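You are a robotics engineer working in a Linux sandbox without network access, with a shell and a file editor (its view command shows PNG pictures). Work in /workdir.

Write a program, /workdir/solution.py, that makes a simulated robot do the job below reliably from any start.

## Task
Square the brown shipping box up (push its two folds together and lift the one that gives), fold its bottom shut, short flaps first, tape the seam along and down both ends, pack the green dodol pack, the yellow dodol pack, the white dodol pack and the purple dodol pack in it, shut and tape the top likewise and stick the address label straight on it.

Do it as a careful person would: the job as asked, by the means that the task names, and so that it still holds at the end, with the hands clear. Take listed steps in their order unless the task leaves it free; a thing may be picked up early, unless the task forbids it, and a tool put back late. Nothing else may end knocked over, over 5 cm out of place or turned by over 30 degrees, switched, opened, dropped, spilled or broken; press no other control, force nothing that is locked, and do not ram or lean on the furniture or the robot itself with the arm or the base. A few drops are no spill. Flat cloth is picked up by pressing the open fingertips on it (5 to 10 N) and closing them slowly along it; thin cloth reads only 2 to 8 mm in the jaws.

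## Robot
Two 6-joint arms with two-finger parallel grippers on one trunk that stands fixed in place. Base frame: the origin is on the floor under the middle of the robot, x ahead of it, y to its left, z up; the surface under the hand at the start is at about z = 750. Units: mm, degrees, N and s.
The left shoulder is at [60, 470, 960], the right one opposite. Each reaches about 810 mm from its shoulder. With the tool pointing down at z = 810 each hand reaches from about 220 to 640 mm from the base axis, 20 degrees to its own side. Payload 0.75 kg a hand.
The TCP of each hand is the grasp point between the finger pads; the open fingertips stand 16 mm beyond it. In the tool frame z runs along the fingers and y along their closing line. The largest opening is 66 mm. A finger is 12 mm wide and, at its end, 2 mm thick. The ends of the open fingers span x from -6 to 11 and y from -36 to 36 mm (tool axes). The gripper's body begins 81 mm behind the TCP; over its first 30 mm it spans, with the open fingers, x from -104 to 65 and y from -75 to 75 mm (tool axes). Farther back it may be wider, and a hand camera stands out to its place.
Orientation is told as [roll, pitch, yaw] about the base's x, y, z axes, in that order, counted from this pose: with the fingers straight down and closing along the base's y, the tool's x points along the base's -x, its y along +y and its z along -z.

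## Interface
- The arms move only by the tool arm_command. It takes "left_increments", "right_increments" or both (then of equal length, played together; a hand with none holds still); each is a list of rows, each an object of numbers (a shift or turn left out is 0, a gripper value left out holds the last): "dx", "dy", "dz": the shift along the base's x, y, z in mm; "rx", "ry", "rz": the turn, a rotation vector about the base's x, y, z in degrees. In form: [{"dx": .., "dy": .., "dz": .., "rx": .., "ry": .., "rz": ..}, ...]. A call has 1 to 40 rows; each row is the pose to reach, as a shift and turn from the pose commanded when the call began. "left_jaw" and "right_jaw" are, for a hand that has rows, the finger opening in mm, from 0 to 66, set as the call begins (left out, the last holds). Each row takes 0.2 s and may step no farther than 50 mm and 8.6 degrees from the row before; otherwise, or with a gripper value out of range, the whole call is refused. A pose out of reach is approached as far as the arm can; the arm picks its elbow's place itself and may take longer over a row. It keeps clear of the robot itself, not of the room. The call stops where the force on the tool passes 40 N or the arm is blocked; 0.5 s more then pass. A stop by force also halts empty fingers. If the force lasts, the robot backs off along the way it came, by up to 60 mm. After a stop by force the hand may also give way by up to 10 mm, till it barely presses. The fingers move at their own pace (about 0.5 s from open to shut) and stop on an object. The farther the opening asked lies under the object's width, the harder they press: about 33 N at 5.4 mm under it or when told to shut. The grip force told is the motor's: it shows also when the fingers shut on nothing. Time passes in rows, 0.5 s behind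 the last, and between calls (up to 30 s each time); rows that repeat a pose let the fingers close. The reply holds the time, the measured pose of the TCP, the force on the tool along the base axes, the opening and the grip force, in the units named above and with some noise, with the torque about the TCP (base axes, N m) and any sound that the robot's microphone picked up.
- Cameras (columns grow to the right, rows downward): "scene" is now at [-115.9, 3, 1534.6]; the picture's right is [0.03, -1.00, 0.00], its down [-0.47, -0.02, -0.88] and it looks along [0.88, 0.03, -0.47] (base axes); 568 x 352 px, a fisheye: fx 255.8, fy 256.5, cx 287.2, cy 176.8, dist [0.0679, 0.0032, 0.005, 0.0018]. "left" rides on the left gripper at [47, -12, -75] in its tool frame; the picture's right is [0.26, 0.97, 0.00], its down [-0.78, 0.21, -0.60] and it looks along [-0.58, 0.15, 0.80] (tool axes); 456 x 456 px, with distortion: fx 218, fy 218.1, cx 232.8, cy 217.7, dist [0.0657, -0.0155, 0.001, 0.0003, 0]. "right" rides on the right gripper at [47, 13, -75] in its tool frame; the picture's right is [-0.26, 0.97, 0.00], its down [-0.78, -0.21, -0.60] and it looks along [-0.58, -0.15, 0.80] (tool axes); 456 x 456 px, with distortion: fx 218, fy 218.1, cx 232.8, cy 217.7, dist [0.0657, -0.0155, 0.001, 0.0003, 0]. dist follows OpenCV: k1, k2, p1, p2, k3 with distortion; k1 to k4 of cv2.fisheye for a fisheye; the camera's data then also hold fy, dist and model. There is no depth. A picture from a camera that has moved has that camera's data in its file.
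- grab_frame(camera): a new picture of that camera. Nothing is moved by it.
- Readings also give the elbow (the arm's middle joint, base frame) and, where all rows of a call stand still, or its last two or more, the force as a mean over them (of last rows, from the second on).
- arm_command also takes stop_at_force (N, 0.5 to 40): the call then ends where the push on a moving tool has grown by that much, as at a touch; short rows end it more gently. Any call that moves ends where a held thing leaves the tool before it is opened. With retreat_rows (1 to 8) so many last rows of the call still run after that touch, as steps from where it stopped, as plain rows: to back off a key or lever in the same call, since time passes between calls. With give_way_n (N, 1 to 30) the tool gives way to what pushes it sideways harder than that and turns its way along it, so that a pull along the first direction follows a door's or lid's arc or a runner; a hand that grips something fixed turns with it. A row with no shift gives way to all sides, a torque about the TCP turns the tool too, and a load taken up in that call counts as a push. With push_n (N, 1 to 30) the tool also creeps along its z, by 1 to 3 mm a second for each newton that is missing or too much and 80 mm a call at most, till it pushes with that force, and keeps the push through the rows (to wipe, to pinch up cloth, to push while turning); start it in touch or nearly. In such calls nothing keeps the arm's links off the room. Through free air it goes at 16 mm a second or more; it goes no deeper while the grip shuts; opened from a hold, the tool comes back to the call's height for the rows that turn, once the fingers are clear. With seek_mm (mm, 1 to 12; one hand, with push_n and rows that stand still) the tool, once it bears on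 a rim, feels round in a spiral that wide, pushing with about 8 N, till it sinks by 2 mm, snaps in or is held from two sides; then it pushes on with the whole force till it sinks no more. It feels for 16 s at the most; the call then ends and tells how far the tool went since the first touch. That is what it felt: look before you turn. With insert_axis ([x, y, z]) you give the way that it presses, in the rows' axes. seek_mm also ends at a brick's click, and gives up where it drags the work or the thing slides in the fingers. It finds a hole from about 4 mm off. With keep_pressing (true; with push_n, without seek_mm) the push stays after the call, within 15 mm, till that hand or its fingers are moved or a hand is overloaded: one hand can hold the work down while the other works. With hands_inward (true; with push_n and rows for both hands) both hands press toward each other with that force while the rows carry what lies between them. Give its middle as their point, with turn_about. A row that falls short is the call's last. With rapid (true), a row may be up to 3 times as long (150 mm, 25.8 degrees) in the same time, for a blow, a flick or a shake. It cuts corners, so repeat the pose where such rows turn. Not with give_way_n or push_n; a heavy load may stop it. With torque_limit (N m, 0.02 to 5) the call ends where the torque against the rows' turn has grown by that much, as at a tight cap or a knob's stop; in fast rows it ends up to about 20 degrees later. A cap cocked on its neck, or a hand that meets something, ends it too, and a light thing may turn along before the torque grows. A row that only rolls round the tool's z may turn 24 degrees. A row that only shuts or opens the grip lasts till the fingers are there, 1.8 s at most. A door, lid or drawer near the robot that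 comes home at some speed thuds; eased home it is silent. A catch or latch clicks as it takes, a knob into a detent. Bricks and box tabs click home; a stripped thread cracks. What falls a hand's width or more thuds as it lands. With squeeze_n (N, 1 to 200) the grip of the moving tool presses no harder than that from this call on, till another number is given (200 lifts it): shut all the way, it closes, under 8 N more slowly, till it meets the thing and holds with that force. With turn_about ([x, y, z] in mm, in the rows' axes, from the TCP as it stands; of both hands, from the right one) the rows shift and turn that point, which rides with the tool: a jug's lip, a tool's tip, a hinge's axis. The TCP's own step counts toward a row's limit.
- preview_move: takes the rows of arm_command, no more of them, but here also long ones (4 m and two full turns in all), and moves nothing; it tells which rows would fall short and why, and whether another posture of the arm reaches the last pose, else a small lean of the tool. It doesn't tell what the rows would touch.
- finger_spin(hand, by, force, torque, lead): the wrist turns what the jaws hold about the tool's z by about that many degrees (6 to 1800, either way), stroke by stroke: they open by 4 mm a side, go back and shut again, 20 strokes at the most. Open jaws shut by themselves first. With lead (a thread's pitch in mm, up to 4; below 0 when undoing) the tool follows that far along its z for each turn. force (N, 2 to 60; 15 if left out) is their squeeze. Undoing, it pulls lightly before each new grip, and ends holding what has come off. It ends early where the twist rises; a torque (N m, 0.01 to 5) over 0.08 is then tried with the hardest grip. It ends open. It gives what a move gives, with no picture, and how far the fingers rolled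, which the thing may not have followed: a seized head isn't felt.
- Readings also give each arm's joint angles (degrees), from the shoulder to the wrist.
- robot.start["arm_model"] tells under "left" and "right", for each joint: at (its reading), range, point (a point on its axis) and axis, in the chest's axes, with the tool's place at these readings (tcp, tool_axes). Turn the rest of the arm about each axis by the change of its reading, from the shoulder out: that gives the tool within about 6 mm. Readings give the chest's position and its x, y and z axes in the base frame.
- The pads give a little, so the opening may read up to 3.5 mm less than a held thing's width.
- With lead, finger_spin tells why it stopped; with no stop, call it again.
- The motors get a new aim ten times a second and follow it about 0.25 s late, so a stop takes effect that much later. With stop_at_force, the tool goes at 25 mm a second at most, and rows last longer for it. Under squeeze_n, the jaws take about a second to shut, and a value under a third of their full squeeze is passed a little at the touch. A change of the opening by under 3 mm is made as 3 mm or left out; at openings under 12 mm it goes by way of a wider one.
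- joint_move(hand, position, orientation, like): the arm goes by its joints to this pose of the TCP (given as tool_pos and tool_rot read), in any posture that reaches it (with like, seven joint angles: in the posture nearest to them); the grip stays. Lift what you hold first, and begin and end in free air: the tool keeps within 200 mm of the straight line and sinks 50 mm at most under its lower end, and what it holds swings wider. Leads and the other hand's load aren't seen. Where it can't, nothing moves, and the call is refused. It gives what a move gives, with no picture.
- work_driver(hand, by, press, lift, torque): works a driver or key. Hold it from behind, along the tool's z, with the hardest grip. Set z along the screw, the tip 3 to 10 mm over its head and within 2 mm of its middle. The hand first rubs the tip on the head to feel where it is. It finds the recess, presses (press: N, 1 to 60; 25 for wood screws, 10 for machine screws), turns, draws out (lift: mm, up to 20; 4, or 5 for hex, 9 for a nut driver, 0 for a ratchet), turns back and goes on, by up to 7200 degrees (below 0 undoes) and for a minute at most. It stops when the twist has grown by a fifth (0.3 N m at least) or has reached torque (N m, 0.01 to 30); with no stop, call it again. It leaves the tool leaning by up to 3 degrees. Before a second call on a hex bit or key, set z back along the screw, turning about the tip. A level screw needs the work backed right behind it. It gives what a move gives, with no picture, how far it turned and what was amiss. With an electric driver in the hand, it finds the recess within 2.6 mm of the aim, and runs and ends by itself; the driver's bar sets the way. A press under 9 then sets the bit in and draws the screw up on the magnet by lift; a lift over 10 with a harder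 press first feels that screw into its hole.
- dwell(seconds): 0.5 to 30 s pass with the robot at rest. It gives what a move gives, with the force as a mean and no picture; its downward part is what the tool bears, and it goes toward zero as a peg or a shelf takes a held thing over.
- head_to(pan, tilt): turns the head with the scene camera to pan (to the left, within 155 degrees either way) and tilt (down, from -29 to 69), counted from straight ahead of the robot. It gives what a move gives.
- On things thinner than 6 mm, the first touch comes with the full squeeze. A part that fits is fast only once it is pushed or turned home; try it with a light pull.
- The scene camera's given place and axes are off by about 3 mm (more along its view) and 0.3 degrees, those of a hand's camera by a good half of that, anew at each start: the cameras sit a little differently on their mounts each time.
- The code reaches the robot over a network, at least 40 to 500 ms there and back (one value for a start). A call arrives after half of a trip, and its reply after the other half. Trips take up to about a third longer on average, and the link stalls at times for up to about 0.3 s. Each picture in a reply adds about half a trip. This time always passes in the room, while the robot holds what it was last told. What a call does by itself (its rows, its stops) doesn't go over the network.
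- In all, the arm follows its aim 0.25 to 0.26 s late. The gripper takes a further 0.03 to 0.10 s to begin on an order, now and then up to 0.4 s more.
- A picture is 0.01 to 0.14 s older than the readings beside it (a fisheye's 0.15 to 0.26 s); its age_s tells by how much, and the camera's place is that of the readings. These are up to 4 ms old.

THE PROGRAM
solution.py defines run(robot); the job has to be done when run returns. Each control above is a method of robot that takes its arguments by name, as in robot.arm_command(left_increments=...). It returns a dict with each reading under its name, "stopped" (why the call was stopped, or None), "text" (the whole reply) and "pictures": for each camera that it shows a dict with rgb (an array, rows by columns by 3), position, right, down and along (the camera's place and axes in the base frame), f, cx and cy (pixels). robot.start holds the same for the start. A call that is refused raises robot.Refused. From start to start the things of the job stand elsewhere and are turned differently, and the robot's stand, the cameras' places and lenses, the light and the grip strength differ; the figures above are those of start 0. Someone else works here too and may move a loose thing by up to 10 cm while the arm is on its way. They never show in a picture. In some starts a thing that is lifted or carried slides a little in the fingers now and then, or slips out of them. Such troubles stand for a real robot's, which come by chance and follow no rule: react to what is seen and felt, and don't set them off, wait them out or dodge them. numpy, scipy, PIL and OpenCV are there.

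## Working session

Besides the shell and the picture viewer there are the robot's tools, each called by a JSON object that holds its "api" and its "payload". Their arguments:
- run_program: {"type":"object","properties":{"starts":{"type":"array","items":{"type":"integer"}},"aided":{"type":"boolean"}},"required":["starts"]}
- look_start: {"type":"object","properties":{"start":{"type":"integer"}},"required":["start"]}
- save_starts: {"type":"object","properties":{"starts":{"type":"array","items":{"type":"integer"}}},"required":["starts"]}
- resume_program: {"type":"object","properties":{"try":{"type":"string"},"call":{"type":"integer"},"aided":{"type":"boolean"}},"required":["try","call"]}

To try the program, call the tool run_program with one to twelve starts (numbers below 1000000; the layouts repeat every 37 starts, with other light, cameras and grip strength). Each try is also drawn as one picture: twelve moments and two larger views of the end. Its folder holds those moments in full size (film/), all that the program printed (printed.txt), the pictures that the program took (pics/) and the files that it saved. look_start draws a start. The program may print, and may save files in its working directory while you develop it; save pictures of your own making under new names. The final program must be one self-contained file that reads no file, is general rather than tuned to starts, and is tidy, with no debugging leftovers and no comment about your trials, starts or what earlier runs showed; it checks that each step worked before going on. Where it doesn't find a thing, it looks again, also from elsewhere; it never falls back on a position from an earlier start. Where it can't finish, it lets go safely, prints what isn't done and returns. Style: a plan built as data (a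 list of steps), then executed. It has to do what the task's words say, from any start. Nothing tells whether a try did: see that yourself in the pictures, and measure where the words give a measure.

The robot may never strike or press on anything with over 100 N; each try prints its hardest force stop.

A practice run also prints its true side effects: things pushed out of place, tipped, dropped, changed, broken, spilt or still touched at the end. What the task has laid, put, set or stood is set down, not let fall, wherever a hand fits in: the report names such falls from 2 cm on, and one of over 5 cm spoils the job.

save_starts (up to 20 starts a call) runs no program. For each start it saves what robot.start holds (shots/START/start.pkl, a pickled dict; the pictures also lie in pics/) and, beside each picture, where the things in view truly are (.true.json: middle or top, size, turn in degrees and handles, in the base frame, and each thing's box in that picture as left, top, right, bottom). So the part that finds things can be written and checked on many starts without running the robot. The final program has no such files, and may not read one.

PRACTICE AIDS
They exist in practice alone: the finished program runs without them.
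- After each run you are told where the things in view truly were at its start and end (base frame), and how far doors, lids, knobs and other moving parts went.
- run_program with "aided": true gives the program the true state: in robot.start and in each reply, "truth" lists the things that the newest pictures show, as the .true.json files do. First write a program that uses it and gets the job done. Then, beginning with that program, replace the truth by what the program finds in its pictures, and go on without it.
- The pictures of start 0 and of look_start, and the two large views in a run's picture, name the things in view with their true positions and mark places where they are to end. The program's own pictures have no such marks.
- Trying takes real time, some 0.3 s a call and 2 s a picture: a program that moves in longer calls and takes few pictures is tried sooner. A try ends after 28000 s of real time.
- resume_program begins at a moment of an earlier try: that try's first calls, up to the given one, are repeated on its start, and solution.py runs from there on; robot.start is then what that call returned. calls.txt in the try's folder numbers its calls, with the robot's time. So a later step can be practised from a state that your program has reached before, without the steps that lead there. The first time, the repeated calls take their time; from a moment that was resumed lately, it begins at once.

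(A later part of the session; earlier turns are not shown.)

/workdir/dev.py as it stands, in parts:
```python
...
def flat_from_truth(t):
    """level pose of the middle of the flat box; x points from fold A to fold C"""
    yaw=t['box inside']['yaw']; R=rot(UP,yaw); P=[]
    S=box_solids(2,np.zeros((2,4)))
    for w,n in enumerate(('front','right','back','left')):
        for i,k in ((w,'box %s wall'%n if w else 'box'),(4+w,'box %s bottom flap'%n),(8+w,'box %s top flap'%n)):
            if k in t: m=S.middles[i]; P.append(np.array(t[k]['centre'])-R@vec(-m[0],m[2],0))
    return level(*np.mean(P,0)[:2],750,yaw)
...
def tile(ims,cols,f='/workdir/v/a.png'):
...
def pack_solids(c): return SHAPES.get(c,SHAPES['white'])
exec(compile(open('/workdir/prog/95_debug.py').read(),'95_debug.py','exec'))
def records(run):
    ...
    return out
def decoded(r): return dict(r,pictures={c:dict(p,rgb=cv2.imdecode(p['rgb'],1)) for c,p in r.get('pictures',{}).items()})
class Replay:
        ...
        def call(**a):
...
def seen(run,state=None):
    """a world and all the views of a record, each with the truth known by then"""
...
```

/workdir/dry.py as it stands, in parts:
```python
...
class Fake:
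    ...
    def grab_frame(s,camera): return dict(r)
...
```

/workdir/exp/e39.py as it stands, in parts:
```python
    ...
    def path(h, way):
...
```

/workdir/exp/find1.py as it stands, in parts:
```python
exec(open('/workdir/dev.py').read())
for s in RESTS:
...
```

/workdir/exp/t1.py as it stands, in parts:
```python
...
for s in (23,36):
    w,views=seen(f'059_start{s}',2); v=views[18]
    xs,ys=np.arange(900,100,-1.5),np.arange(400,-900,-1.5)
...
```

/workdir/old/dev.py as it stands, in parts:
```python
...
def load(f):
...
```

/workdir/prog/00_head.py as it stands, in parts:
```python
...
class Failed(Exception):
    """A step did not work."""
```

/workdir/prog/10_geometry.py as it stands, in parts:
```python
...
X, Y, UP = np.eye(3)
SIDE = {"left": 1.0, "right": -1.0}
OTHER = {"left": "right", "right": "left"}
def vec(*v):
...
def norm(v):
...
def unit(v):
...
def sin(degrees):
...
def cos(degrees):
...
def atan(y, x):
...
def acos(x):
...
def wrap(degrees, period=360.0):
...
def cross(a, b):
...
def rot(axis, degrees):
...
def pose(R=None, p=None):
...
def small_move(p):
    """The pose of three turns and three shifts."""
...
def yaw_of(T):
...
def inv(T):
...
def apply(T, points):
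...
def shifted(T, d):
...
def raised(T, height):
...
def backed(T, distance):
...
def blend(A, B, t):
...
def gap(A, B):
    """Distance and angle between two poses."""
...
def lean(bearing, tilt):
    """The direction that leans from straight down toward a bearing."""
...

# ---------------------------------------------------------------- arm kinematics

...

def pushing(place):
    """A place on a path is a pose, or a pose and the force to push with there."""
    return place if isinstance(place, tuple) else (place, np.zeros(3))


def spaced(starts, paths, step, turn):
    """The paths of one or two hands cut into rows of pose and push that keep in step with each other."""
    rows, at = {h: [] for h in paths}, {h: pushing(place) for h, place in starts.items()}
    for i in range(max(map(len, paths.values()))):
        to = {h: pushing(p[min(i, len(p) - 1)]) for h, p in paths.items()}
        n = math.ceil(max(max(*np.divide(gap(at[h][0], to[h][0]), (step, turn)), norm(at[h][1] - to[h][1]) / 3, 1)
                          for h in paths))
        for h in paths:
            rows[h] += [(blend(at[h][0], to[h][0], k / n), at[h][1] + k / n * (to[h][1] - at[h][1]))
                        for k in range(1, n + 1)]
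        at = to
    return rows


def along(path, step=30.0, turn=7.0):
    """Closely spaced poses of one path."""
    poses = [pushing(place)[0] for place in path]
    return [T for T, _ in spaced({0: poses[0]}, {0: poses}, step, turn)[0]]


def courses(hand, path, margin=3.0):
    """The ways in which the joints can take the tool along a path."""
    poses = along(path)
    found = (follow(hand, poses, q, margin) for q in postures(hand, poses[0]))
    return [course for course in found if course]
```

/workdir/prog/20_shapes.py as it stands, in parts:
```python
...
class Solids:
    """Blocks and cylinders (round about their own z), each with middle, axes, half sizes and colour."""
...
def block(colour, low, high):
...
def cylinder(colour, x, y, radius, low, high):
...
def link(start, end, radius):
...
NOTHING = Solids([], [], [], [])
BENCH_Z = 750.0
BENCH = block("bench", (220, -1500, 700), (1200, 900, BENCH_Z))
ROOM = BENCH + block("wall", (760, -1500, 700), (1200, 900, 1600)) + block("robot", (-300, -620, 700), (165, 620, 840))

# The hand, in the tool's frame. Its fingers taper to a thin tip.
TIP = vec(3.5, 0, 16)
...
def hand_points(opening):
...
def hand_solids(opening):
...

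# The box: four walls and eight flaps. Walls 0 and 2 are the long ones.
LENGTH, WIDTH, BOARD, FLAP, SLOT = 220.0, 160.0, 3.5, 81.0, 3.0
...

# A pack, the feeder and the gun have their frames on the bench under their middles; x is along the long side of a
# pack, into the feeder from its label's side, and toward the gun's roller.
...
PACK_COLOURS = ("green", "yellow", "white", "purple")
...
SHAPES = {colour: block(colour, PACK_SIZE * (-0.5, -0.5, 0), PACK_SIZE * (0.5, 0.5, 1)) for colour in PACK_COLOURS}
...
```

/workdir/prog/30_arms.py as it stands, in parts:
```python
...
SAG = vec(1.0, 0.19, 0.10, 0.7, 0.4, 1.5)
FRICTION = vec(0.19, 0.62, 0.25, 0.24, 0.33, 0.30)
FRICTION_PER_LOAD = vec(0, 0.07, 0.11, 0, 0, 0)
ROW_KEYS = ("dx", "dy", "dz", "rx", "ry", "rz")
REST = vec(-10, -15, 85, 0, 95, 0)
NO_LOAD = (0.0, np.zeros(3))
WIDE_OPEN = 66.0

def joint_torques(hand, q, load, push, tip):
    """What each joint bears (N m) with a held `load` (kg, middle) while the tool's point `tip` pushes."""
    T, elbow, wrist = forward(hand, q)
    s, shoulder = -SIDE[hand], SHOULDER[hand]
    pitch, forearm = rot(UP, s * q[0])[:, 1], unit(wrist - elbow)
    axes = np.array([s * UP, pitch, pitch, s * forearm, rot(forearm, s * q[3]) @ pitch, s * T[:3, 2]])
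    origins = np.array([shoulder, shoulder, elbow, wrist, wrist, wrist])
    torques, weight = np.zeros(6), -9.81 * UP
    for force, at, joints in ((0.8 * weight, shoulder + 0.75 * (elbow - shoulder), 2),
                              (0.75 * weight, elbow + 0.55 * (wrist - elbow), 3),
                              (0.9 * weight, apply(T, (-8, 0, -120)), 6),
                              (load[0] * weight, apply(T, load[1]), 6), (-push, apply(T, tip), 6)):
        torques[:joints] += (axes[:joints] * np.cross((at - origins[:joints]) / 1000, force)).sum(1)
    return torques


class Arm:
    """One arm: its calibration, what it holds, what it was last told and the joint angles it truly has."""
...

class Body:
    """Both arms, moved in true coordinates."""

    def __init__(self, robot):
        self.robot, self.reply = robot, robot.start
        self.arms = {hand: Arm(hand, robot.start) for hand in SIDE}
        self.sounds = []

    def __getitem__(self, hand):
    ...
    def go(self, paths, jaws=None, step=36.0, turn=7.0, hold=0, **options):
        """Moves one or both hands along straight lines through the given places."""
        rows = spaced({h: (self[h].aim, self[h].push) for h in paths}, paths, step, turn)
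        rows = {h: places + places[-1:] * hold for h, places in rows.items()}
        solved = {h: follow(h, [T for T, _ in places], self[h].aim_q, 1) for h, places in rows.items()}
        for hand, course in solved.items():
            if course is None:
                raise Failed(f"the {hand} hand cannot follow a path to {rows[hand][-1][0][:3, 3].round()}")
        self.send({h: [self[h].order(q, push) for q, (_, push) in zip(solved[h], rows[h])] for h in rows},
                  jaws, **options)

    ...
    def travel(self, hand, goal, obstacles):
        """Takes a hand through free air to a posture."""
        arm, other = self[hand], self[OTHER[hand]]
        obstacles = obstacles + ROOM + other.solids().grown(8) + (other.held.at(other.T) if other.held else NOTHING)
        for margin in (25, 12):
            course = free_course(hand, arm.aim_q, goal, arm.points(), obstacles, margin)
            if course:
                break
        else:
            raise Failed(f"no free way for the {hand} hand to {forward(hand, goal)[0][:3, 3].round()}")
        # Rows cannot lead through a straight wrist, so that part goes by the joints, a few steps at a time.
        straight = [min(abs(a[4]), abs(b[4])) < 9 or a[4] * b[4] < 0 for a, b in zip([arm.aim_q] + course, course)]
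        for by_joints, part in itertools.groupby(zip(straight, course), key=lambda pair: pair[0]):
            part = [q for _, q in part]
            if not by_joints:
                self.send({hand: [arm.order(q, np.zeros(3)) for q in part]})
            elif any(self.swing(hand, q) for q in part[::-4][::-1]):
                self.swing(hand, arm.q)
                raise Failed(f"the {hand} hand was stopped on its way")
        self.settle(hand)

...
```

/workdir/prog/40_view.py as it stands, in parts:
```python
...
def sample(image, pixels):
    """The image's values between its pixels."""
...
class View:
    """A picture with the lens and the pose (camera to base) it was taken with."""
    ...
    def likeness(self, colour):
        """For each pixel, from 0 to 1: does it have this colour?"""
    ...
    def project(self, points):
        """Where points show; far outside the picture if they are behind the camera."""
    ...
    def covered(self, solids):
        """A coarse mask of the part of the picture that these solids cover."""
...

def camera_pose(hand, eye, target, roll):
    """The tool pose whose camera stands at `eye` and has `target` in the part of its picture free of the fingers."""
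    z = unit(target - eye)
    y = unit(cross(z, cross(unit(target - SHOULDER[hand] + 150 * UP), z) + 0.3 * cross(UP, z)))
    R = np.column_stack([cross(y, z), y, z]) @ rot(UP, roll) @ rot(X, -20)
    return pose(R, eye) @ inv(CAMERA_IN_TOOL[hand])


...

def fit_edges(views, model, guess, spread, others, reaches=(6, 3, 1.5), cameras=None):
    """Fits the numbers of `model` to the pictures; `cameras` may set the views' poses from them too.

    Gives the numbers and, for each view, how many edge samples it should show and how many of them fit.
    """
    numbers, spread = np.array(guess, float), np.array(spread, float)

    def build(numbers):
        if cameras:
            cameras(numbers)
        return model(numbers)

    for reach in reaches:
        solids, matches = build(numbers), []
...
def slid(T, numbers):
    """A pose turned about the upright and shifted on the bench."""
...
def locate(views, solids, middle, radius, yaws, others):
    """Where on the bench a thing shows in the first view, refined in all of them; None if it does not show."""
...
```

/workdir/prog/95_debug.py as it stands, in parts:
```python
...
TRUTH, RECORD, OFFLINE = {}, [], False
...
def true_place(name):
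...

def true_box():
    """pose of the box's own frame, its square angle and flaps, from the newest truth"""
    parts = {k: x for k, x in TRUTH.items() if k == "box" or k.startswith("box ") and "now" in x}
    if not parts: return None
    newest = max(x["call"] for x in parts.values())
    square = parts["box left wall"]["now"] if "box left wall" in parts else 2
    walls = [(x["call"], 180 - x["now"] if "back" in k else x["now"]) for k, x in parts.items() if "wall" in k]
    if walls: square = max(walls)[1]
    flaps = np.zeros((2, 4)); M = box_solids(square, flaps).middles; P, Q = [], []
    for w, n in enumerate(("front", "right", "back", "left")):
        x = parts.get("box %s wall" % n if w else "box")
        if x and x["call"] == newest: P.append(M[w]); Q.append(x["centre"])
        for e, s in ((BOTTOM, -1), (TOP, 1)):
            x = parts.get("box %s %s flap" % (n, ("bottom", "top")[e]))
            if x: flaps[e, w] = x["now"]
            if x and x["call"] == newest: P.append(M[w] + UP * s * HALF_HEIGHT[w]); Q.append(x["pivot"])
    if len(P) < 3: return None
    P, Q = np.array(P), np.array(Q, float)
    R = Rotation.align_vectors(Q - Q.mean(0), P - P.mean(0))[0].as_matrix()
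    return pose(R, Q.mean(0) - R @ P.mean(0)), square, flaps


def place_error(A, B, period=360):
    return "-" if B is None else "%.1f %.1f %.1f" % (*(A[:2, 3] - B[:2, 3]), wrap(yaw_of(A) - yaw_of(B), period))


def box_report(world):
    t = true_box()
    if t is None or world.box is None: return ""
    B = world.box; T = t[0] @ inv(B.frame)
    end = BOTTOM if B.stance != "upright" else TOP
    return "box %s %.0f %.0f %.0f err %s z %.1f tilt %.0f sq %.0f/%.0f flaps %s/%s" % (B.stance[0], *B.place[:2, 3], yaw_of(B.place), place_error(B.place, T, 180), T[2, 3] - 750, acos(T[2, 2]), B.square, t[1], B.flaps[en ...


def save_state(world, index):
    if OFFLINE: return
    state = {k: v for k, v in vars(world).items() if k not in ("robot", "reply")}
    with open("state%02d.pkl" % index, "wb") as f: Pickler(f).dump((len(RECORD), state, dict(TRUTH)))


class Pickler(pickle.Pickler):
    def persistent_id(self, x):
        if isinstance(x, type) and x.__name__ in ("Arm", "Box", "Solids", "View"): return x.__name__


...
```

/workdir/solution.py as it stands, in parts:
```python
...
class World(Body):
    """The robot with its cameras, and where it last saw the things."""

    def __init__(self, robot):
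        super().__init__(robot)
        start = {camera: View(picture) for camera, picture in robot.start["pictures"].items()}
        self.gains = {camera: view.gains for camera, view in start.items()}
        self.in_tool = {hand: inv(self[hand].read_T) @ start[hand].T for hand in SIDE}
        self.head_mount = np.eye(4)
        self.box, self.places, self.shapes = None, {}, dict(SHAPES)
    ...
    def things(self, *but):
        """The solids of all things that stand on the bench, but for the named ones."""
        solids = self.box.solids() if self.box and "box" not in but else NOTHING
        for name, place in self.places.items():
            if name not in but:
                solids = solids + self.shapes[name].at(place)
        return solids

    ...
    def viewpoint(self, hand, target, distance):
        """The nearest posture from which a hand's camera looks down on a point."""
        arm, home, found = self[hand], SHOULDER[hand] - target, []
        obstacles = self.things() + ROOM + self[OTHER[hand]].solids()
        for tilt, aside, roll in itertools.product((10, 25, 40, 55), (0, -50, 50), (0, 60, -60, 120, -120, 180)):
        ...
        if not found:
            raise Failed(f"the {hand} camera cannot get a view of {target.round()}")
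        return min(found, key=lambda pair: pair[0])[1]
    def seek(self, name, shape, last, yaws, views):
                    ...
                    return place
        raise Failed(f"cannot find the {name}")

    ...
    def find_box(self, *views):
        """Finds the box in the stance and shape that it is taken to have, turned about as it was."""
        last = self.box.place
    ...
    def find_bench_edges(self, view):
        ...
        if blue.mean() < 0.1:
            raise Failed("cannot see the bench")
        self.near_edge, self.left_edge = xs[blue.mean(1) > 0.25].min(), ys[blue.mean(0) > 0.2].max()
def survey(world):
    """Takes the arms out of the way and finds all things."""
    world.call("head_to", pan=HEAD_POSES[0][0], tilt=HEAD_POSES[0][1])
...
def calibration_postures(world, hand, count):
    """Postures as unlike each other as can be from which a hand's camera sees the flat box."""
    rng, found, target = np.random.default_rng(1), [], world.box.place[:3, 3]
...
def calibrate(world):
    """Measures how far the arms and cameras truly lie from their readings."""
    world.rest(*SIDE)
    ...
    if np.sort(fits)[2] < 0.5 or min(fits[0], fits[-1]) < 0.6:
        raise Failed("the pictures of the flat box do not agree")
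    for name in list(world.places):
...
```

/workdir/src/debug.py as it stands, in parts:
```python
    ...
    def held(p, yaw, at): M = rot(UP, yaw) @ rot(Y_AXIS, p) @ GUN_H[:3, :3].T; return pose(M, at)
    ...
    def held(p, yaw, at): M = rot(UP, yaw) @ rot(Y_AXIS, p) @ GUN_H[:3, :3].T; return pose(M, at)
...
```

View /workdir/v/a.png

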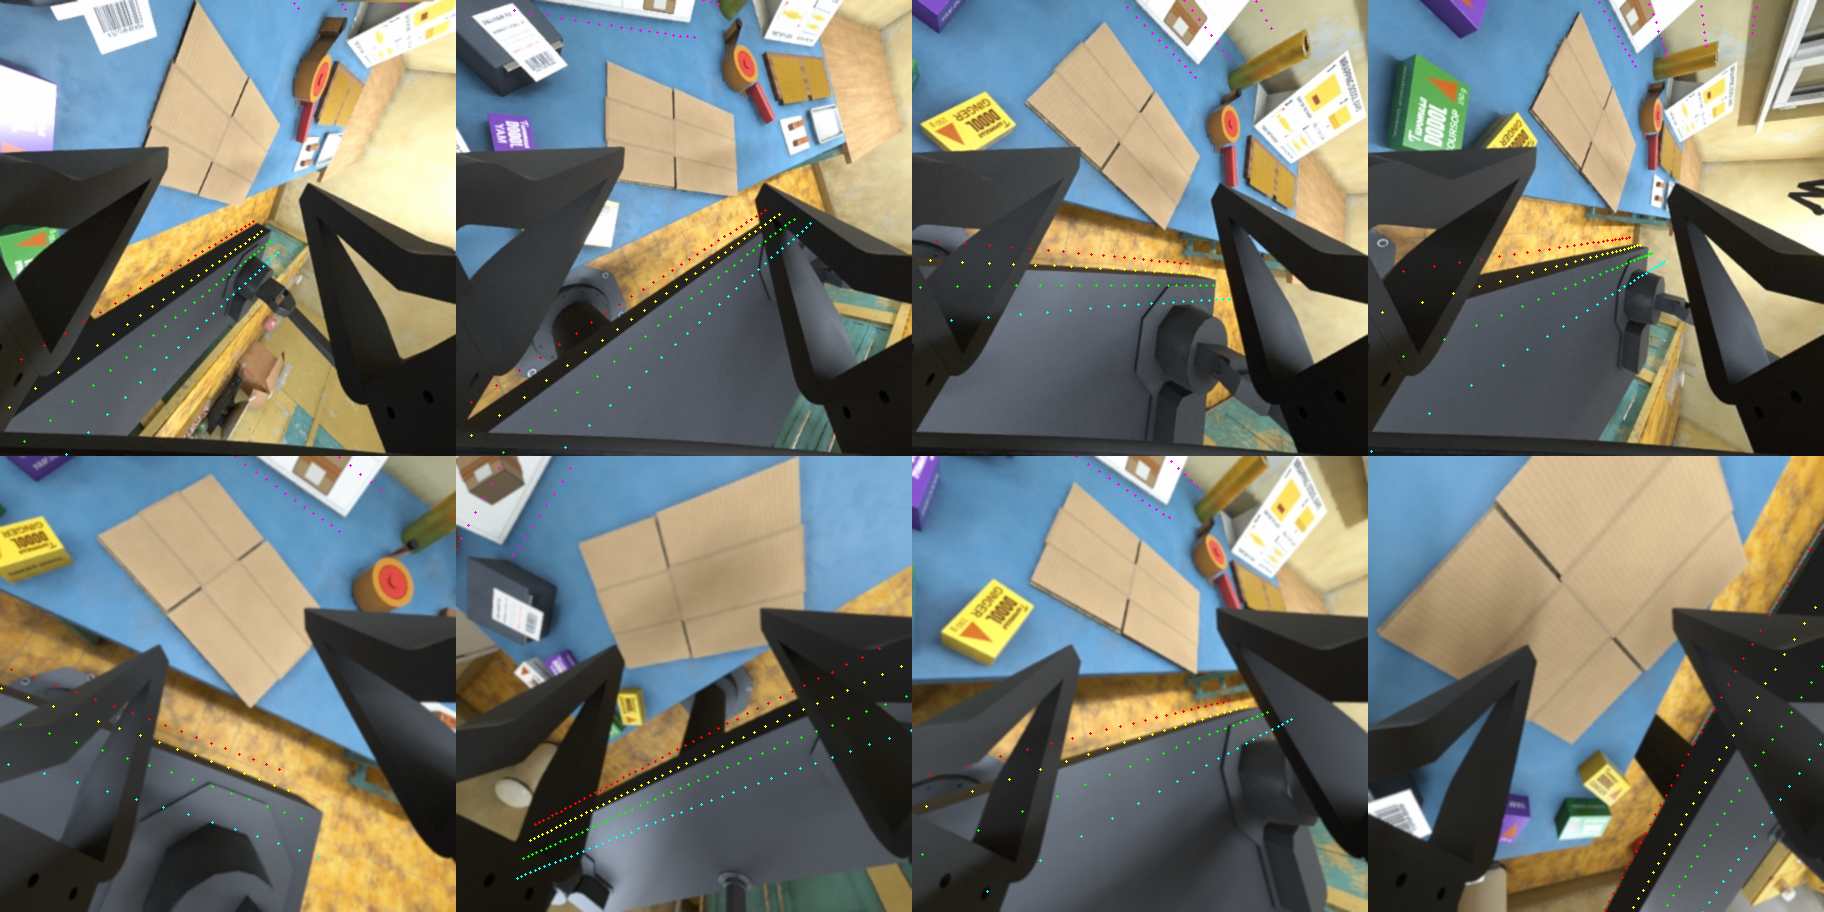

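```bash
cd /workdir && cp -r prog old/prog_v1 && python3 - <<'E'
import re
p='prog/10_geometry.py'; s=open(p).read()
i=s.index('# ---------------------------------------------------------------- arm kinematics')
s=s[:i]+'''def pushing(place):
    """A place on a path is a pose, or a pose and the force to push with there."""
    return place if isinstance(place, tuple) else (place, np.zeros(3))


def spaced(starts, paths, step, turn):
    """The paths of one or two hands cut into rows of pose and push that keep in step with each other."""
    rows, at = {h: [] for h in paths}, {h: pushing(place) for h, place in starts.items()}
    for i in range(max(map(len, paths.values()))):
        to = {h: pushing(p[min(i, len(p) - 1)]) for h, p in paths.items()}
        n = math.ceil(max(max(*np.divide(gap(at[h][0], to[h][0]), (step, turn)), norm(at[h][1] - to[h][1]) / 3, 1)
                          for h in paths))
        for h in paths:
            rows[h] += [(blend(at[h][0], to[h][0], k / n), at[h][1] + k / n * (to[h][1] - at[h][1]))
                        for k in range(1, n + 1)]
        at = to
    return rows


def along(path, step=30.0, turn=7.0):
    """Closely spaced poses of one path."""
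    poses = [pushing(place)[0] for place in path]
    return [T for T, _ in spaced({0: poses[0]}, {0: poses}, step, turn)[0]]


# ---------------------------------------------------------------- arm kinematics

UPPER_ARM, UPPER_ARM_BEND, FOREARM, HAND_LENGTH = 305.9, 11.31, 300.0, 199.8
JOINT_LOW = vec(-175, -104, 22, -175, -105, -175)
JOINT_HIGH = vec(175, 70, 178, 175, 126, 175)
TOOL_DOWN = np.diag([-1.0, 1.0, -1.0])


def turn_zy(a, b):
    """A turn about z, then one about the turned y."""
    ca, sa, cb, sb = cos(a), sin(a), cos(b), sin(b)
    return np.array([[ca * cb, -sa, ca * sb], [sa * cb, ca, sa * sb], [-sb, 0, cb]])


def joint_margin(q):
    return float(min((q - JOINT_LOW).min(), (JOINT_HIGH - q).min()))


class Chain:
    """The links and the six joints of an arm."""

    def __init__(self, hand):
        self.hand, self.sign, self.shoulder = hand, -SIDE[hand], vec(59.7, 470 * SIDE[hand], 960)

    def forward(self, q):
        """Tool pose, elbow and wrist."""
        s = self.sign
        elbow = self.shoulder + turn_zy(s * q[0], q[1] + UPPER_ARM_BEND)[:, 2] * UPPER_ARM
        R = turn_zy(s * q[0], q[1] + q[2])
        wrist = elbow + R[:, 2] * FOREARM
        R = R @ turn_zy(s * q[3], q[4]) @ turn_zy(s * q[5], 0)
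        return pose(R, wrist + R[:, 2] * HAND_LENGTH), elbow, wrist

    def tool(self, q):
        return self.forward(q)[0]

    def postures(self, T):
        """Both wrist postures for a tool pose, within the joints' ranges or not; none if it is too far."""
        s, w = self.sign, T[:3, 3] - T[:3, 2] * HAND_LENGTH - self.shoulder
        d = norm(w)
        if not 60 < d < UPPER_ARM + FOREARM:
            return []
        swing = atan(w[1], w[0])
        q1 = acos(w[2] / d) - acos((UPPER_ARM ** 2 + d * d - FOREARM ** 2) / (2 * UPPER_ARM * d)) - UPPER_ARM_BEND
        q2 = 180 - acos((UPPER_ARM ** 2 + FOREARM ** 2 - d * d) / (2 * UPPER_ARM * FOREARM)) + UPPER_ARM_BEND
        M = turn_zy(swing, q1 + q2).T @ T[:3, :3]
        a, b, c = atan(M[1, 2], M[0, 2]), acos(M[2, 2]), atan(M[2, 1], -M[2, 0])
        return [vec(s * swing, q1, q2, s * a, b, s * c),
                vec(s * swing, q1, q2, s * wrap(a + 180), -b, s * wrap(c + 180))]

    def nearest(self, T, like):
        return min(self.postures(T), key=lambda q: np.abs(wrap(q - like))[3:].sum(), default=None)

    def follow(self, poses, q, margin=1.5):
        """Joint angles along closely spaced poses from the posture q on; None where the arm cannot follow."""
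        course = []
        for T in poses:
            last, q = q, self.nearest(T, q)
            if q is None or joint_margin(q) < margin or np.abs(q - last).max() > 45:
                return None
            course.append(q)
        return course

    def courses(self, path, margin=3.0):
        """The ways in which the joints can take the tool along a path."""
        if not all(self.postures(pushing(place)[0]) for place in path):
            return []
        poses = along(path)
        return [course for q in self.postures(poses[0]) for course in [self.follow(poses, q, margin)] if course]

    def torques(self, q, load, push, tip):
        """What each joint bears (N m) with a held `load` (kg, middle) while the tool's point `tip` pushes."""
        T, elbow, wrist = self.forward(q)
        s, shoulder = self.sign, self.shoulder
        pitch, forearm = rot(UP, s * q[0])[:, 1], unit(wrist - elbow)
        axes = np.array([s * UP, pitch, pitch, s * forearm, rot(forearm, s * q[3]) @ pitch, s * T[:3, 2]])
        origins = np.array([shoulder, shoulder, elbow, wrist, wrist, wrist])
        torques, weight = np.zeros(6), -9.81 * UP
        for force, at, joints in ((0.8 * weight, shoulder + 0.75 * (elbow - shoulder), 2),
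                                  (0.75 * weight, elbow + 0.55 * (wrist - elbow), 3),
                                  (0.9 * weight, apply(T, (-8, 0, -120)), 6),
                                  (load[0] * weight, apply(T, load[1]), 6), (-push, apply(T, tip), 6)):
            torques[:joints] += (axes[:joints] * np.cross((at - origins[:joints]) / 1000, force)).sum(1)
        return torques

    def clearance(self, course, points, obstacles, needed=-math.inf):
        """How near the points of the hand, and the forearm, come to the obstacles; gives up once below `needed`."""
        least = math.inf
        for q in course:
            T, elbow, wrist = self.forward(q)
            least = min(least, obstacles.clearance(apply(T, points)),
                        obstacles.clearance(np.linspace(elbow, wrist, 12), 90) - 32)
            if least < needed:
                break
        return least


'''
open(p,'w').write(s)

p='prog/20_shapes.py'; s=open(p).read()
s=s.replace('''ROOM = BENCH + block("wall", (760, -1500, 700), (1200, 900, 1600)) + block("robot", (-300, -620, 700), (165, 620, 840))
''','''STAND = (block("robot", (-300, -620, 700), (175, 620, 834)) + block("robot", (-300, -60, 700), (-60, 60, 1600))
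         + cylinder("robot", 60, 470, 65, 800, 1000) + cylinder("robot", 60, -470, 65, 800, 1000))
''')
i=s.index('# The box: four walls'); j=s.index('# A pack, the feeder')
s=s[:i]+'''# The box: four walls and eight flaps. Standing, its x runs along the seam, away from the robot.
LENGTH, WIDTH, BOARD, FLAP, SLOT = 220.0, 160.0, 3.5, 81.0, 3.0
RIGHT, NEAR, LEFT, FAR = range(4)
HALF_HEIGHT = vec(48, 44, 48, 44)
OPEN, SHUT = np.zeros(4), np.full(4, 90.0)


def box_solids(square, lower, upper):
    """The box about its middle. `square` is 90 once it is squared up; a flap is at 0 in line with its wall."""
    across, outward = vec(-cos(square), sin(square), 0), vec(sin(square), cos(square), 0)
    normal = np.array([-Y, -outward, Y, outward])
    middle = np.array([-across * WIDTH, -X * LENGTH, across * WIDTH, X * LENGTH]) / 2 + normal * BOARD / 2
    lengthwise, up = np.array([X, across, X, across]), np.tile(UP, (4, 1))
    half, thin = vec(LENGTH, WIDTH, LENGTH, WIDTH) / 2, np.full(4, BOARD / 2)
    middles, axes, sizes = [middle], [np.stack([lengthwise, up, normal], -1)], [np.c_[half, HALF_HEIGHT, thin]]
    for flaps, sign in ((lower, -1), (upper, 1)):
        t = np.radians(flaps)[:, None]
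        out = sign * up * np.cos(t) - normal * np.sin(t)
        middles.append(middle + sign * up * HALF_HEIGHT[:, None] + out * FLAP / 2)
        axes.append(np.stack([lengthwise, out, normal * np.cos(t) + sign * up * np.sin(t)], -1))
        sizes.append(np.c_[half - SLOT, np.full(4, FLAP / 2), thin])
    return Solids(np.concatenate(middles), np.concatenate(axes), np.concatenate(sizes), ["card"] * 12)


class Box:
    """The box's stance ("lying", "bottom up" or "upright"), its place on the bench and how it is folded.

    Lying, the x of its place runs from the left fold to the right one; standing, `flaps` are the upper ones.
    """

    def __init__(self, stance, place, square=90.0, flaps=OPEN):
        self.stance, self.place, self.square, self.flaps = stance, place, square, np.array(flaps, float)

    def but(self, **changes):
        return Box(**dict(vars(self), **changes))

    @property
    def frame(self):
        """Its middle in the frame of its place."""
        if self.stance == "lying":
            return pose(np.column_stack([-X, UP, Y]), UP * (BOARD + WIDTH / 2 * sin(self.square)))
        return pose(None, UP * (HALF_HEIGHT[0] + (FLAP if self.stance == "bottom up" else BOARD)))

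    @property
    def middle(self):
        return self.place @ self.frame

    @property
    def lid(self):
        """The middle of the upper face, once that is shut."""
        return raised(self.middle, HALF_HEIGHT[0] + BOARD)

    def body(self):
        return box_solids(self.square, SHUT if self.stance == "upright" else OPEN, self.flaps)

    def shape(self):
        return self.body().at(self.frame)

    def solids(self):
        return self.body().at(self.middle)


'''+s[j:]
open(p,'w').write(s)

p='prog/30_arms.py'; s=open(p).read()
i=s.index('def joint_torques'); j=s.index('class Body:')
s=s[:i]+'''class Arm(Chain):
    """One arm: its calibration, what it holds, what it was last told and the joint angles it truly has."""

    def __init__(self, hand, reply):
        super().__init__(hand)
        self.nominal, self.offsets, self.mount = Chain(hand), np.zeros(6), np.eye(4)
        self.load, self.held = NO_LOAD, None
        self.push, self.tip = np.zeros(3), TIP
        self.heading, self.bias = np.zeros(6), np.zeros((2, 6))
        self.read(reply)
        self.told, self.aim_q = self.read_T, self.q

    def read(self, reply):
        R = Rotation.from_euler("xyz", reply[self.hand + "_tool_rot"], degrees=True).as_matrix()
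        self.read_T = pose(R @ TOOL_DOWN, reply[self.hand + "_tool_pos"])
        self.read_q = self.solve_reading(self.read_T, np.delete(np.array(reply[self.hand + "_joint angles"], float), 2))
        self.opening = reply[self.hand + "_gripper_width"]

    def solve_reading(self, T, joints):
        q = self.nominal.nearest(T, joints)
        return q if q is not None and np.abs(q - joints).max() < 1.5 else joints

    def adjust(self, offsets, shift, mount):
        """Sets the calibration. The readings are about right in the middle of the work space, but for `shift`."""
        self.aim_q = self.aim_q + offsets - self.offsets
        self.offsets, self.mount = offsets, mount
        drift = self.nominal.tool(WORKING + offsets)[:3, 3] - self.nominal.tool(WORKING)[:3, 3]
        self.shoulder = self.nominal.shoulder - drift + shift

    @property
    def q(self):
        return self.read_q + self.offsets

    @property
    def T(self):
        return self.tool(self.q)

    @property
    def aim(self):
        return self.tool(self.aim_q)

    def solids(self, q=None):
        T, elbow, wrist = self.forward(self.q if q is None else q)
        return hand_solids(self.opening).at(T) + link(elbow, wrist, 32) + link(self.shoulder, elbow, 36)

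    def points(self):
        """Points of the hand and of what it holds, in the tool's frame."""
        return np.r_[hand_points(self.opening), self.held.points() if self.held else np.zeros((0, 3))]

    def order(self, q, push):
        """The pose to tell the robot so that the joints come to rest at q, sag and friction allowed for."""
        self.heading = np.clip(self.heading + 2.5 * (q - self.aim_q), -1, 1)
        self.aim_q, self.push = q, push
        torques = self.torques(q, self.load, push, self.tip)
        told = q - self.offsets - SAG * torques + self.heading * (FRICTION + FRICTION_PER_LOAD * np.abs(torques))
        told += (self.bias[0] * (1 - self.heading) + self.bias[1] * (1 + self.heading)) / 2
        return self.nominal.tool(np.clip(told, JOINT_LOW - (0, 0, 3, 0, 0, 0) + 0.5, JOINT_HIGH - 0.5))

    def ways_out(self, q, obstacles, margin):
        """Straight moves from a posture into free air that come no nearer to anything; the shortest first."""
        T, points = self.tool(q), self.points()
        nearest = self.clearance([q], points, obstacles)
        found = [[]] if nearest >= margin else []
        home = unit((self.shoulder - T[:3, 3]) * (1, 1, 0))
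        for back, up, homeward in ((0, 50, 0), (50, 0, 0), (0, 0, 60), (40, 60, 0), (0, 120, 0), (110, 0, 0),
                                   (0, 100, 70), (0, 200, 0), (0, 180, 140)):
            course = self.follow(along([T, shifted(backed(T, back), UP * up + home * homeward)], 15), q)
            if (course and self.clearance(course[-1:], points, obstacles) >= margin
                    and self.clearance(course, points, obstacles) >= min(nearest, margin) - 2):
                found.append(course)
        return found

    def free_course(self, goal, obstacles, margin):
        """Joint angles that lead to a posture clear of the obstacles, or None."""
        start, points, rng = self.aim_q, self.points(), np.random.default_rng(0)
        outs, ins = self.ways_out(start, obstacles, margin), self.ways_out(goal, obstacles, margin)
        pairs = sorted(itertools.product(range(len(outs)), range(len(ins))), key=sum)
        tries = [(i, j, None) for i, j in pairs[:12]] + [(i, j, REST) for i, j in pairs[:6]]
        tries += [(i, j, None) for i, j in pairs[12:]]
        tries += [(*pairs[rng.integers(len(pairs))], (start + goal) / 2 + rng.normal((-10, -15, 0, 0, 0, 0), 25))
                  for _ in range(150 if pairs else 0)]
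        for i, j, via in tries:
            if via is not None and joint_margin(via) < 3:
                continue
            stops = [([start] + outs[i])[-1]] + ([] if via is None else [via]) + [([goal] + ins[j])[-1]]
            middle = [q for a, b in zip(stops, stops[1:]) for q in joint_line(a, b)]
            if self.clearance(middle[1::2] + middle[::2], points, obstacles, margin - 1) >= margin - 1:
                return outs[i] + middle + ([goal] + ins[j])[-2::-1]
        return None


def joint_line(a, b):
    """Closely spaced joint angles from one posture to another."""
    turn = np.abs(b - a)
    steps = max(turn @ vec(11, 10, 8, 3.5, 3.5, 1.5) / 45, turn[3:].sum() / 9, 1)
    return list(np.linspace(a, b, math.ceil(steps) + 1)[1:])


'''+s[j:]
s=s.replace('REST = vec(-10, -15, 85, 0, 95, 0)\n','REST, WORKING = vec(-10, -15, 85, 0, 95, 0), vec(35, 20, 85, 0, 75, 35)\n')
s=s.replace('follow(h, [T for T, _ in places], self[h].aim_q, 1)','self[h].follow([T for T, _ in places], self[h].aim_q, 1)')
s=s.replace('obstacles + ROOM + other','obstacles + other').replace('free_course(hand, arm.aim_q, goal, arm.points(), obstacles, margin)','arm.free_course(goal, obstacles, margin)').replace('forward(hand, goal)[0][:3, 3]','arm.tool(goal)[:3, 3]')
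open(p,'w').write(s)

p='prog/40_view.py'; s=open(p).read()
s=s.replace('def camera_pose(hand, eye, target, roll):','def camera_pose(arm, eye, target, roll):').replace('SHOULDER[hand]','arm.shoulder').replace('CAMERA_IN_TOOL[hand])','CAMERA_IN_TOOL[arm.hand])')
open(p,'w').write(s)
E
cat > prog/50_world.py <<'E'
# ---------------------------------------------------------------- what the robot knows of the bench

BENCH_MIDDLE, BENCH_RADIUS, BENCH_DEPTH = vec(490, -150, BENCH_Z), 560.0, 460.0
HEAD = {"pan": -12, "tilt": 52}
YAWS = dict({colour: np.arange(0, 180, 15) for colour in PACK_COLOURS},
            feeder=np.arange(-60, 61, 12), gun=np.arange(-180, 180, 12))


class World(Body):
    """The robot with its cameras, and where it last saw the things."""

    def __init__(self, robot):
        super().__init__(robot)
        start = {camera: View(picture) for camera, picture in robot.start["pictures"].items()}
        self.gains = {camera: view.gains for camera, view in start.items()}
        self.in_tool = {hand: inv(self[hand].read_T) @ start[hand].T for hand in SIDE}
        self.head_mount = np.eye(4)
        self.box, self.places, self.shapes = None, {}, dict(SHAPES)
        self.near_edge, self.left_edge, self.room = None, None, BENCH + STAND

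    def look(self, camera):
        view = View(self.robot.grab_frame(camera=camera)["pictures"][camera], self.gains[camera])
        self.gains[camera], view.camera, view.given = view.gains, camera, view.T
        if camera in SIDE:
            view.read_q = self[camera].solve_reading(view.given @ inv(self.in_tool[camera]), self[camera].read_q)
        self.place_camera(view)
        view.hidden = (view.covered(self["left"].solids() + self["right"].solids()) > 0.1).astype(np.float32)
        return view

    def place_camera(self, view):
        if view.camera in SIDE:
            arm = self[view.camera]
            view.T = arm.tool(view.read_q + arm.offsets) @ self.in_tool[arm.hand] @ arm.mount
        else:
            view.T = view.given @ self.head_mount

    def things(self, *but):
        """The solids of all things that stand on the bench, but for the named ones."""
        solids = self.box.solids() if self.box and "box" not in but else NOTHING
        for name, place in self.places.items():
            if name not in but:
                solids = solids + self.shapes[name].at(place)
        return solids

    def go_to(self, hand, goal):
        self.travel(hand, goal, self.things() + self.room)

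    def rest(self, *hands):
        for hand in hands:
            if np.abs(self[hand].aim_q - REST).max() > 5:
                self.go_to(hand, REST)

    def viewpoint(self, hand, target, distance):
        """The nearest posture from which a hand's camera looks down on a point."""
        arm, found = self[hand], []
        home, obstacles = arm.shoulder - target, self.things() + self.room + self[OTHER[hand]].solids()
        for tilt, aside, roll in itertools.product((25, 40, 55), (0, -50, 50), (0, 60, -60, 120, -120, 180)):
            eye = target + lean(atan(home[1], home[0]) + aside, 180 - tilt) * distance
            for q in arm.postures(camera_pose(arm, eye, target, roll)):
                if joint_margin(q) > 6 and arm.clearance([q], arm.points(), obstacles) > 26:
                    found.append((tilt + np.abs(q - arm.q).sum() / 8, q))
        if not found:
            raise Failed(f"the {hand} camera cannot get a view of {target.round()}")
        return min(found, key=lambda pair: pair[0])[1]

    def viewings(self, near, views):
        """The given pictures; then one with the free arms out of the way; then one from a hand."""
        yield views or [self.look("scene")]
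        free = [hand for hand in SIDE if not self[hand].push.any()]
        self.rest(*free)
        yield [self.look("scene")]
        for hand in sorted(free, key=lambda h: norm(self[h].shoulder - near))[:1]:
            self.go_to(hand, self.viewpoint(hand, near, 380))
            yield [self.look(hand)]

    def seek(self, name, shape, last, yaws, views):
        """Finds a thing, first near its last place, then anywhere on the bench."""
        near = BENCH_MIDDLE if last is None else last[:3, 3]
        regions = [(near, BENCH_RADIUS if last is None else 130)]
        for views in self.viewings(near, views):
            for middle, radius in regions:
                place = locate(views, shape, middle, radius, yaws, self.things(name))
                if place is not None:
                    return place
            regions = regions[:1] + [(BENCH_MIDDLE, BENCH_RADIUS)]
        raise Failed(f"cannot find the {name}")

    def find(self, name, *views):
        self.places[name] = self.seek(name, self.shapes[name], self.places.get(name), YAWS[name], views)
        return self.places[name]

    def find_box(self, *views):
        """Finds the box in the stance and shape that it is taken to have, turned about as it was."""
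        yaws = yaw_of(self.box.place) + np.arange(-45, 46, 9)
        self.box.place = self.seek("box", self.box.shape(), self.box.place, yaws, views)
        return self.box

    def find_bench(self, view):
        xs, ys = np.arange(180.0, 700, 2), np.arange(-500.0, 600, 2)
        plane = np.stack(np.meshgrid(xs, ys, BENCH_Z, indexing="ij"), -1)[:, :, 0]
        blue = sample(view.likeness("bench"), view.project(plane)) > 0.5
        if blue.mean() < 0.1:
            raise Failed("cannot see the bench")
        self.near_edge, self.left_edge = xs[blue.mean(1) > 0.25].min(), ys[blue.mean(0) > 0.2].max()
        self.room = BENCH + STAND + block("wall", (self.near_edge + BENCH_DEPTH, -1500, 700), (1200, 900, 1100))


def survey(world):
    """Takes the arms out of the way and finds all things."""
    world.call("head_to", **HEAD)
    for hand in SIDE:
        world.swing(hand, world[hand].q)
        world.travel(hand, REST, world.room + block("unknown", (220, -900, 700), (800, 600, 840)))
    view = world.look("scene")
    world.find_bench(view)
    box = Box("lying", None, square=2.0)
    world.box = box.but(place=world.seek("box", box.shape(), None, np.arange(-135, -44, 9), [view]))
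    for name in ("feeder", "gun", "green", "purple", "yellow", "white"):
        world.find(name, view)


def calibration_postures(world, arm, count):
    """Postures as unlike each other as can be from which a hand's camera sees the flat box."""
    rng, found, target = np.random.default_rng(1), [], world.box.place[:3, 3]
    obstacles, points = world.things() + world.room, hand_points(WIDE_OPEN)
    for _ in range(1500):
        eye = rng.uniform((200, -120, 950), (600, 420, 1200)) * (1, SIDE[arm.hand], 1)
        if 290 < norm(eye - target) < 600 and unit(eye - target)[2] > 0.5:
            found += [q for q in arm.postures(camera_pose(arm, eye, target, rng.uniform(-180, 180)))[:1]
                      if joint_margin(q) > 8 and q[4] > 20 and abs(q[3]) < 110
                      and arm.clearance([q], points, obstacles) > 55]
    chosen = found[:1]
    while 0 < len(chosen) < count:
        chosen.append(max(found, key=lambda q: min(norm((q - c) * (2, 2, 2, 1, 1.5, 0.5)) for c in chosen)))
    return sorted(chosen, key=lambda q: q[5])


def fit_calibration(world, views):
    """Fits the arms' errors, the cameras' mounts and the things' places to the outlines in all pictures."""
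    shapes = [world.box.shape()] + [world.shapes[name] for name in world.places]
    places = [world.box.place] + list(world.places.values())
    arm_spread = [1, 1, 1, 1.5, 1.5, 1.5] + [2.5] * 3 + [0.17, 0.17, 0.17, 1.7, 1.7, 3.5]
    spread = np.r_[0.3, 0.3, 0.3, 3, 3, 6, arm_spread * 2, [10, 10, 2] * len(places)]

    def cameras(numbers):
        world.head_mount = small_move(numbers[:6])
        for arm, own in zip(world.arms.values(), numbers[6:36].reshape(2, -1)):
            arm.adjust(own[:6], own[6:9], small_move(own[9:]))
        for view in views:
            world.place_camera(view)

    def moved(numbers):
        return [slid(place, own) for place, own in zip(places, numbers[36:].reshape(-1, 3))]

    def model(numbers):
        return sum((shape.at(place) for shape, place in zip(shapes, moved(numbers))), NOTHING)

    numbers, _ = fit_edges(views, lambda p: shapes[0].at(moved(p)[0]), np.zeros(39), spread[:39],
                           world.things("box") + BENCH, (40, 20, 10, 5), cameras)
    numbers, counts = fit_edges(views, model, np.zeros(len(spread)), spread, BENCH, (6, 3, 1.5), cameras,
                                np.r_[numbers, np.tile(numbers[36:], len(places) - 1)])
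    world.box.place, *others = moved(numbers)
    world.places = dict(zip(world.places, others))
    return counts[:, 1] / np.maximum(counts[:, 0], 1)


def calibrate(world):
    """Measures how far the arms and cameras truly lie from their readings."""
    world.rest(*SIDE)
    views = [world.look("scene")]
    world.find_box(*views)
    for hand in SIDE:
        for q in calibration_postures(world, world[hand], 8):
            world.go_to(hand, q)
            views.append(world.look(hand))
        world.rest(hand)
    views.append(world.look("scene"))
    fits = fit_calibration(world, views)
    if np.sort(fits)[2] < 0.5 or min(fits[0], fits[-1]) < 0.6:
        raise Failed("the pictures of the flat box do not agree")
    world.find_bench(views[-1])


E
python3 - <<'E'
p='/workdir/prog/40_view.py'; s=open(p).read()
s=s.replace('reaches=(6, 3, 1.5), cameras=None):','reaches=(6, 3, 1.5), cameras=None, first=None):').replace('numbers, spread = np.array(guess, float), np.array(spread, float)','numbers, spread = np.array(guess if first is None else first, float), np.array(spread, float)')
open(p,'w').write(s)
p='/workdir/prog/95_debug.py'; s=open(p).read()
i=s.index('def true_box'); j=s.index('def place_error')
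s=s[:i]+'''def true_box():
    """pose of the box's own frame (z toward its top), its square angle and flaps, from the newest truth"""
    parts = {k: x for k, x in TRUTH.items() if k == "box" or k.startswith("box ") and "now" in x}
    if not parts: return None
    newest = max(x["call"] for x in parts.values())
    square = 2
    walls = [(x["call"], 180 - x["now"] if "back" in k else x["now"]) for k, x in parts.items() if "wall" in k]
    if walls: square = max(walls)[1]
    flaps = np.zeros((2, 4)); M = box_solids(square, OPEN, OPEN).middles; P, Q = [], []
    for w, n in enumerate(("front", "right", "back", "left")):
        x = parts.get("box %s wall" % n if w else "box")
        if x and x["call"] == newest: P.append(M[w]); Q.append(x["centre"])
        for e, s in ((0, -1), (1, 1)):
            x = parts.get("box %s %s flap" % (n, ("bottom", "top")[e]))
            if x: flaps[e, w] = x["now"]
            if x and x["call"] == newest: P.append(M[w] + UP * s * HALF_HEIGHT[w]); Q.append(x["pivot"])
    P, Q = np.array(P), np.array(Q, float)
    if len(P) < 3 or np.linalg.svd(P - P.mean(0))[1][1] < 20: return None
    R = Rotation.align_vectors(Q - Q.mean(0), P - P.mean(0))[0].as_matrix()
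    return pose(R, Q.mean(0) - R @ P.mean(0)), square, flaps


'''+s[j:]
i=s.index('def box_report'); j=s.index('def save_state')
s=s[:i]+'''def box_report(world):
    t = true_box(); B = world.box
    if B is None: return ""
    s = "box %s %.0f %.0f %.0f sq %.0f %s" % (B.stance[0], *B.place[:2, 3], yaw_of(B.place), B.square, B.flaps.round().astype(int))
    if t is None: return s
    T, square, flaps = t; D = inv(B.middle) @ T; own = T[:3, :3].T @ B.middle[:3, :3]
    end = int(own[2, 2] > 0); N = np.array([-Y, -X, Y, X]); order = [int(np.argmax(N @ own @ n)) for n in N]
    e = inv(B.place)[:3, :3] @ (B.middle[:3, 3] - T[:3, 3])
    return s + " TRUE sq %.0f %s err %.1f %.1f %.1f yaw %.1f tilt %.0f" % (square, flaps[end][order].round().astype(int), *e, wrap(yaw_of(B.middle) - yaw_of(T), 180), acos(abs(D[2, 2]))) + (" low %s" % flaps[1 - end].round().astype(int) if np.abs(flaps[1 - end] - 90 * (B.stance == "upright")).max() > 4 else "")


'''+s[j:]
s=s.replace('("Arm", "Box", "Solids", "View")','("Arm", "Chain", "Box", "Solids", "View", "Layout")')
open(p,'w').write(s)
p='/workdir/dev.py'; s=open(p).read()
s=s.replace('box_solids(2,np.zeros((2,4)))','box_solids(2,OPEN,OPEN)')
open(p,'w').write(s)
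E
cat > exp/c7.py <<'E'
import sys; sys.path.insert(0,'/workdir')
from dev import *
np.set_printoptions(precision=2)
for s in (20,36,23,6):
    w,views=seen(f'059_start{s}')
    v=views[0]; w.find_bench(v); box=Box("lying",None,square=2.0)
    w.box=box.but(place=w.seek("box",box.shape(),None,np.arange(-135,-44,9),[v]))
    for name in ("feeder","gun","green","purple","yellow","white"): w.find(name,v)
    t=time.time(); f=fit_calibration(w,views[1:19]); print(s,'%.0fs'%(time.time()-t),f.round(2))
    print('  ',box_report(w),*[n[0]+' '+place_error(T,true_place(n),180) for n,T in w.places.items()],sep=' | ')
    for v in views: w.place_camera(v)
    print('   scene',*[n[0]+' '+place_error(locate([views[18]],w.shapes[n],T[:3,3],50,YAWS[n],w.things(n)),true_place(n),180) for n,T in w.places.items()],sep=' | ')
    out=[]
    for v,n in zip(views[19:],("green","yellow","white","purple","feeder","gun")):
        T=locate([v],w.shapes[n],w.places[n][:3,3],130,YAWS[n],w.things(n)); out.append(n[0]+' '+('none' if T is None else place_error(T,true_place(n),180)))
    print('   wrist',*out,sep=' | ')
    for h in SIDE: print('    ',w[h].offsets,w[h].shoulder-w[h].nominal.shoulder,w[h].mount[:3,3])
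E
python3 exp/c7.py
```

```text
20 3s [0.86 0.79 0.83 0.84 0.85 0.78 0.76 0.77 0.88 0.82 0.95 0.79 0.68 0.75 0.76 0.77 0.8  0.86]
   | box l 438 -86 -86 sq 2 [0 0 0 0] TRUE sq 2 [0 0 0 0] err -3.2 0.8 -0.2 yaw -0.1 tilt 0 | f 1.0 2.2 -0.2 | g 0.3 4.6 -0.2 | g 0.6 4.3 -1.2 | p 1.8 3.0 0.5 | y 2.0 4.1 -0.2 | w 2.1 4.4 0.3
   scene | f 0.5 2.4 -0.2 | g -0.7 6.0 -1.2 | g 0.6 3.9 -1.6 | p 0.8 3.0 0.1 | y 2.3 4.1 -0.4 | w 2.7 3.9 0.1
   wrist | g 2.4 4.1 -0.4 | y 2.4 3.3 -0.4 | w 3.3 3.9 0.1 | p 2.0 2.4 0.6 | f 2.0 3.1 0.0 | g 1.4 5.6 -0.1
     [-0.39  0.62 -0.85  1.75 -2.75  2.08] [-10.53   7.07   3.02] [-0.4  -0.68 -1.38]
     [-0.38  0.02  0.1   0.47  0.34  2.29] [0.95 5.39 0.8 ] [ 1.92  0.69 -1.55]
36 3s [0.91 0.88 0.79 0.88 0.89 0.77 0.79 0.74 0.83 0.88 0.88 0.89 0.81 0.8  0.86 0.92 0.81 0.91]
   | box l 486 -314 -105 sq 2 [0 0 0 0] TRUE sq 2 [0 0 0 0] err -4.6 2.6 -0.2 yaw 0.3 tilt 0 | f 1.1 4.3 0.2 | g 6.9 5.0 0.1 | g -0.2 3.3 0.7 | p 1.4 3.8 0.2 | y 1.1 2.5 0.2 | w 0.4 3.2 -0.2
   scene | f -0.5 4.1 0.3 | g 5.3 6.3 -0.3 | g 0.2 2.5 0.1 | p 0.6 3.5 -0.3 | y 1.4 3.1 -0.7 | w 0.3 3.5 -1.1
   wrist | g -0.2 1.8 0.7 | y 1.7 1.2 0.5 | w 0.1 2.4 0.2 | p 0.4 3.2 -0.3 | f 0.4 3.6 -0.0 | g 7.9 5.5 0.3
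     [ 0.45  0.19 -0.32 -2.99  0.48  2.02] [-3.16 -4.05 -1.82] [ 0.01 -0.71 -1.47]
     [-0.11 -0.29 -0.05  2.19  0.84 -0.36] [ 6.36 -1.95 -1.89] [ 1.08 -0.04  1.14]
23 3s [0.82 0.79 0.74 0.83 0.77 0.79 0.81 0.79 0.79 0.86 0.83 0.73 0.84 0.72 0.66 0.78 0.87 0.82]
   | box l 475 -347 -113 sq 2 [0 0 0 0] TRUE sq 2 [0 0 0 0] err -4.4 2.3 -0.1 yaw 0.0 tilt 0 | f 3.7 3.0 -0.2 | g 4.7 4.9 0.3 | g 2.9 2.9 0.9 | p 3.4 3.8 0.8 | y 2.9 2.6 0.5 | w 3.1 3.2 -0.6
   scene | f 3.4 3.3 -1.7 | g 3.8 6.4 -1.4 | g 2.1 3.3 1.5 | p 3.6 4.0 2.6 | y 3.0 3.0 1.3 | w 3.4 3.1 -0.3
   wrist | g 3.7 2.0 1.5 | y 3.2 2.7 -0.3 | w 2.9 2.5 0.3 | p 2.6 3.3 0.5 | f 4.1 3.0 0.2 | g 5.8 5.4 1.1
     [-0.06  0.11 -0.12 -0.1  -1.14  3.39] [-2.2   2.45  1.02] [-1.68  1.01 -3.64]
     [-0.29 -0.35  0.15  1.54  1.4  -0.23] [ 7.51  0.88 -0.8 ] [ 0.47 -2.68  1.16]
6 3s [0.83 0.84 0.76 0.79 0.84 0.85 0.72 0.85 0.76 0.85 0.85 0.8  0.76 0.78 0.75 0.83 0.88 0.82]
   | box l 456 -293 -120 sq 2 [0 0 0 0] TRUE sq 2 [0 0 0 0] err 0.5 0.1 -0.1 yaw 0.3 tilt 0 | f -2.3 0.1 -0.1 | g 2.3 1.4 -0.8 | g -2.1 -0.9 0.2 | p -1.8 -0.1 0.5 | y -1.7 -1.0 -0.1 | w -2.9 0.5 0.8
   scene | f -3.3 0.2 0.4 | g 1.5 1.0 -0.7 | g -3.7 0.5 0.9 | p -2.7 -0.7 0.1 | y -1.4 -0.8 -0.3 | w -2.8 0.8 0.7
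   wrist | g 0.0 0.1 1.1 | y -0.2 0.1 0.0 | w -1.2 0.0 0.3 | p -0.8 0.1 0.7 | f -0.8 -0.9 0.2 | g 1.8 1.3 0.5
     [ 0.52 -0.2   0.2  -1.63  0.03  2.36] [ 0.37 -1.69 -1.18] [-0.66  0.84  0.2 ]
     [ 0.96 -0.09  0.77 -2.42 -0.05  1.38] [4.16 0.58 3.06] [ 1.22 -0.11 -4.16]
```

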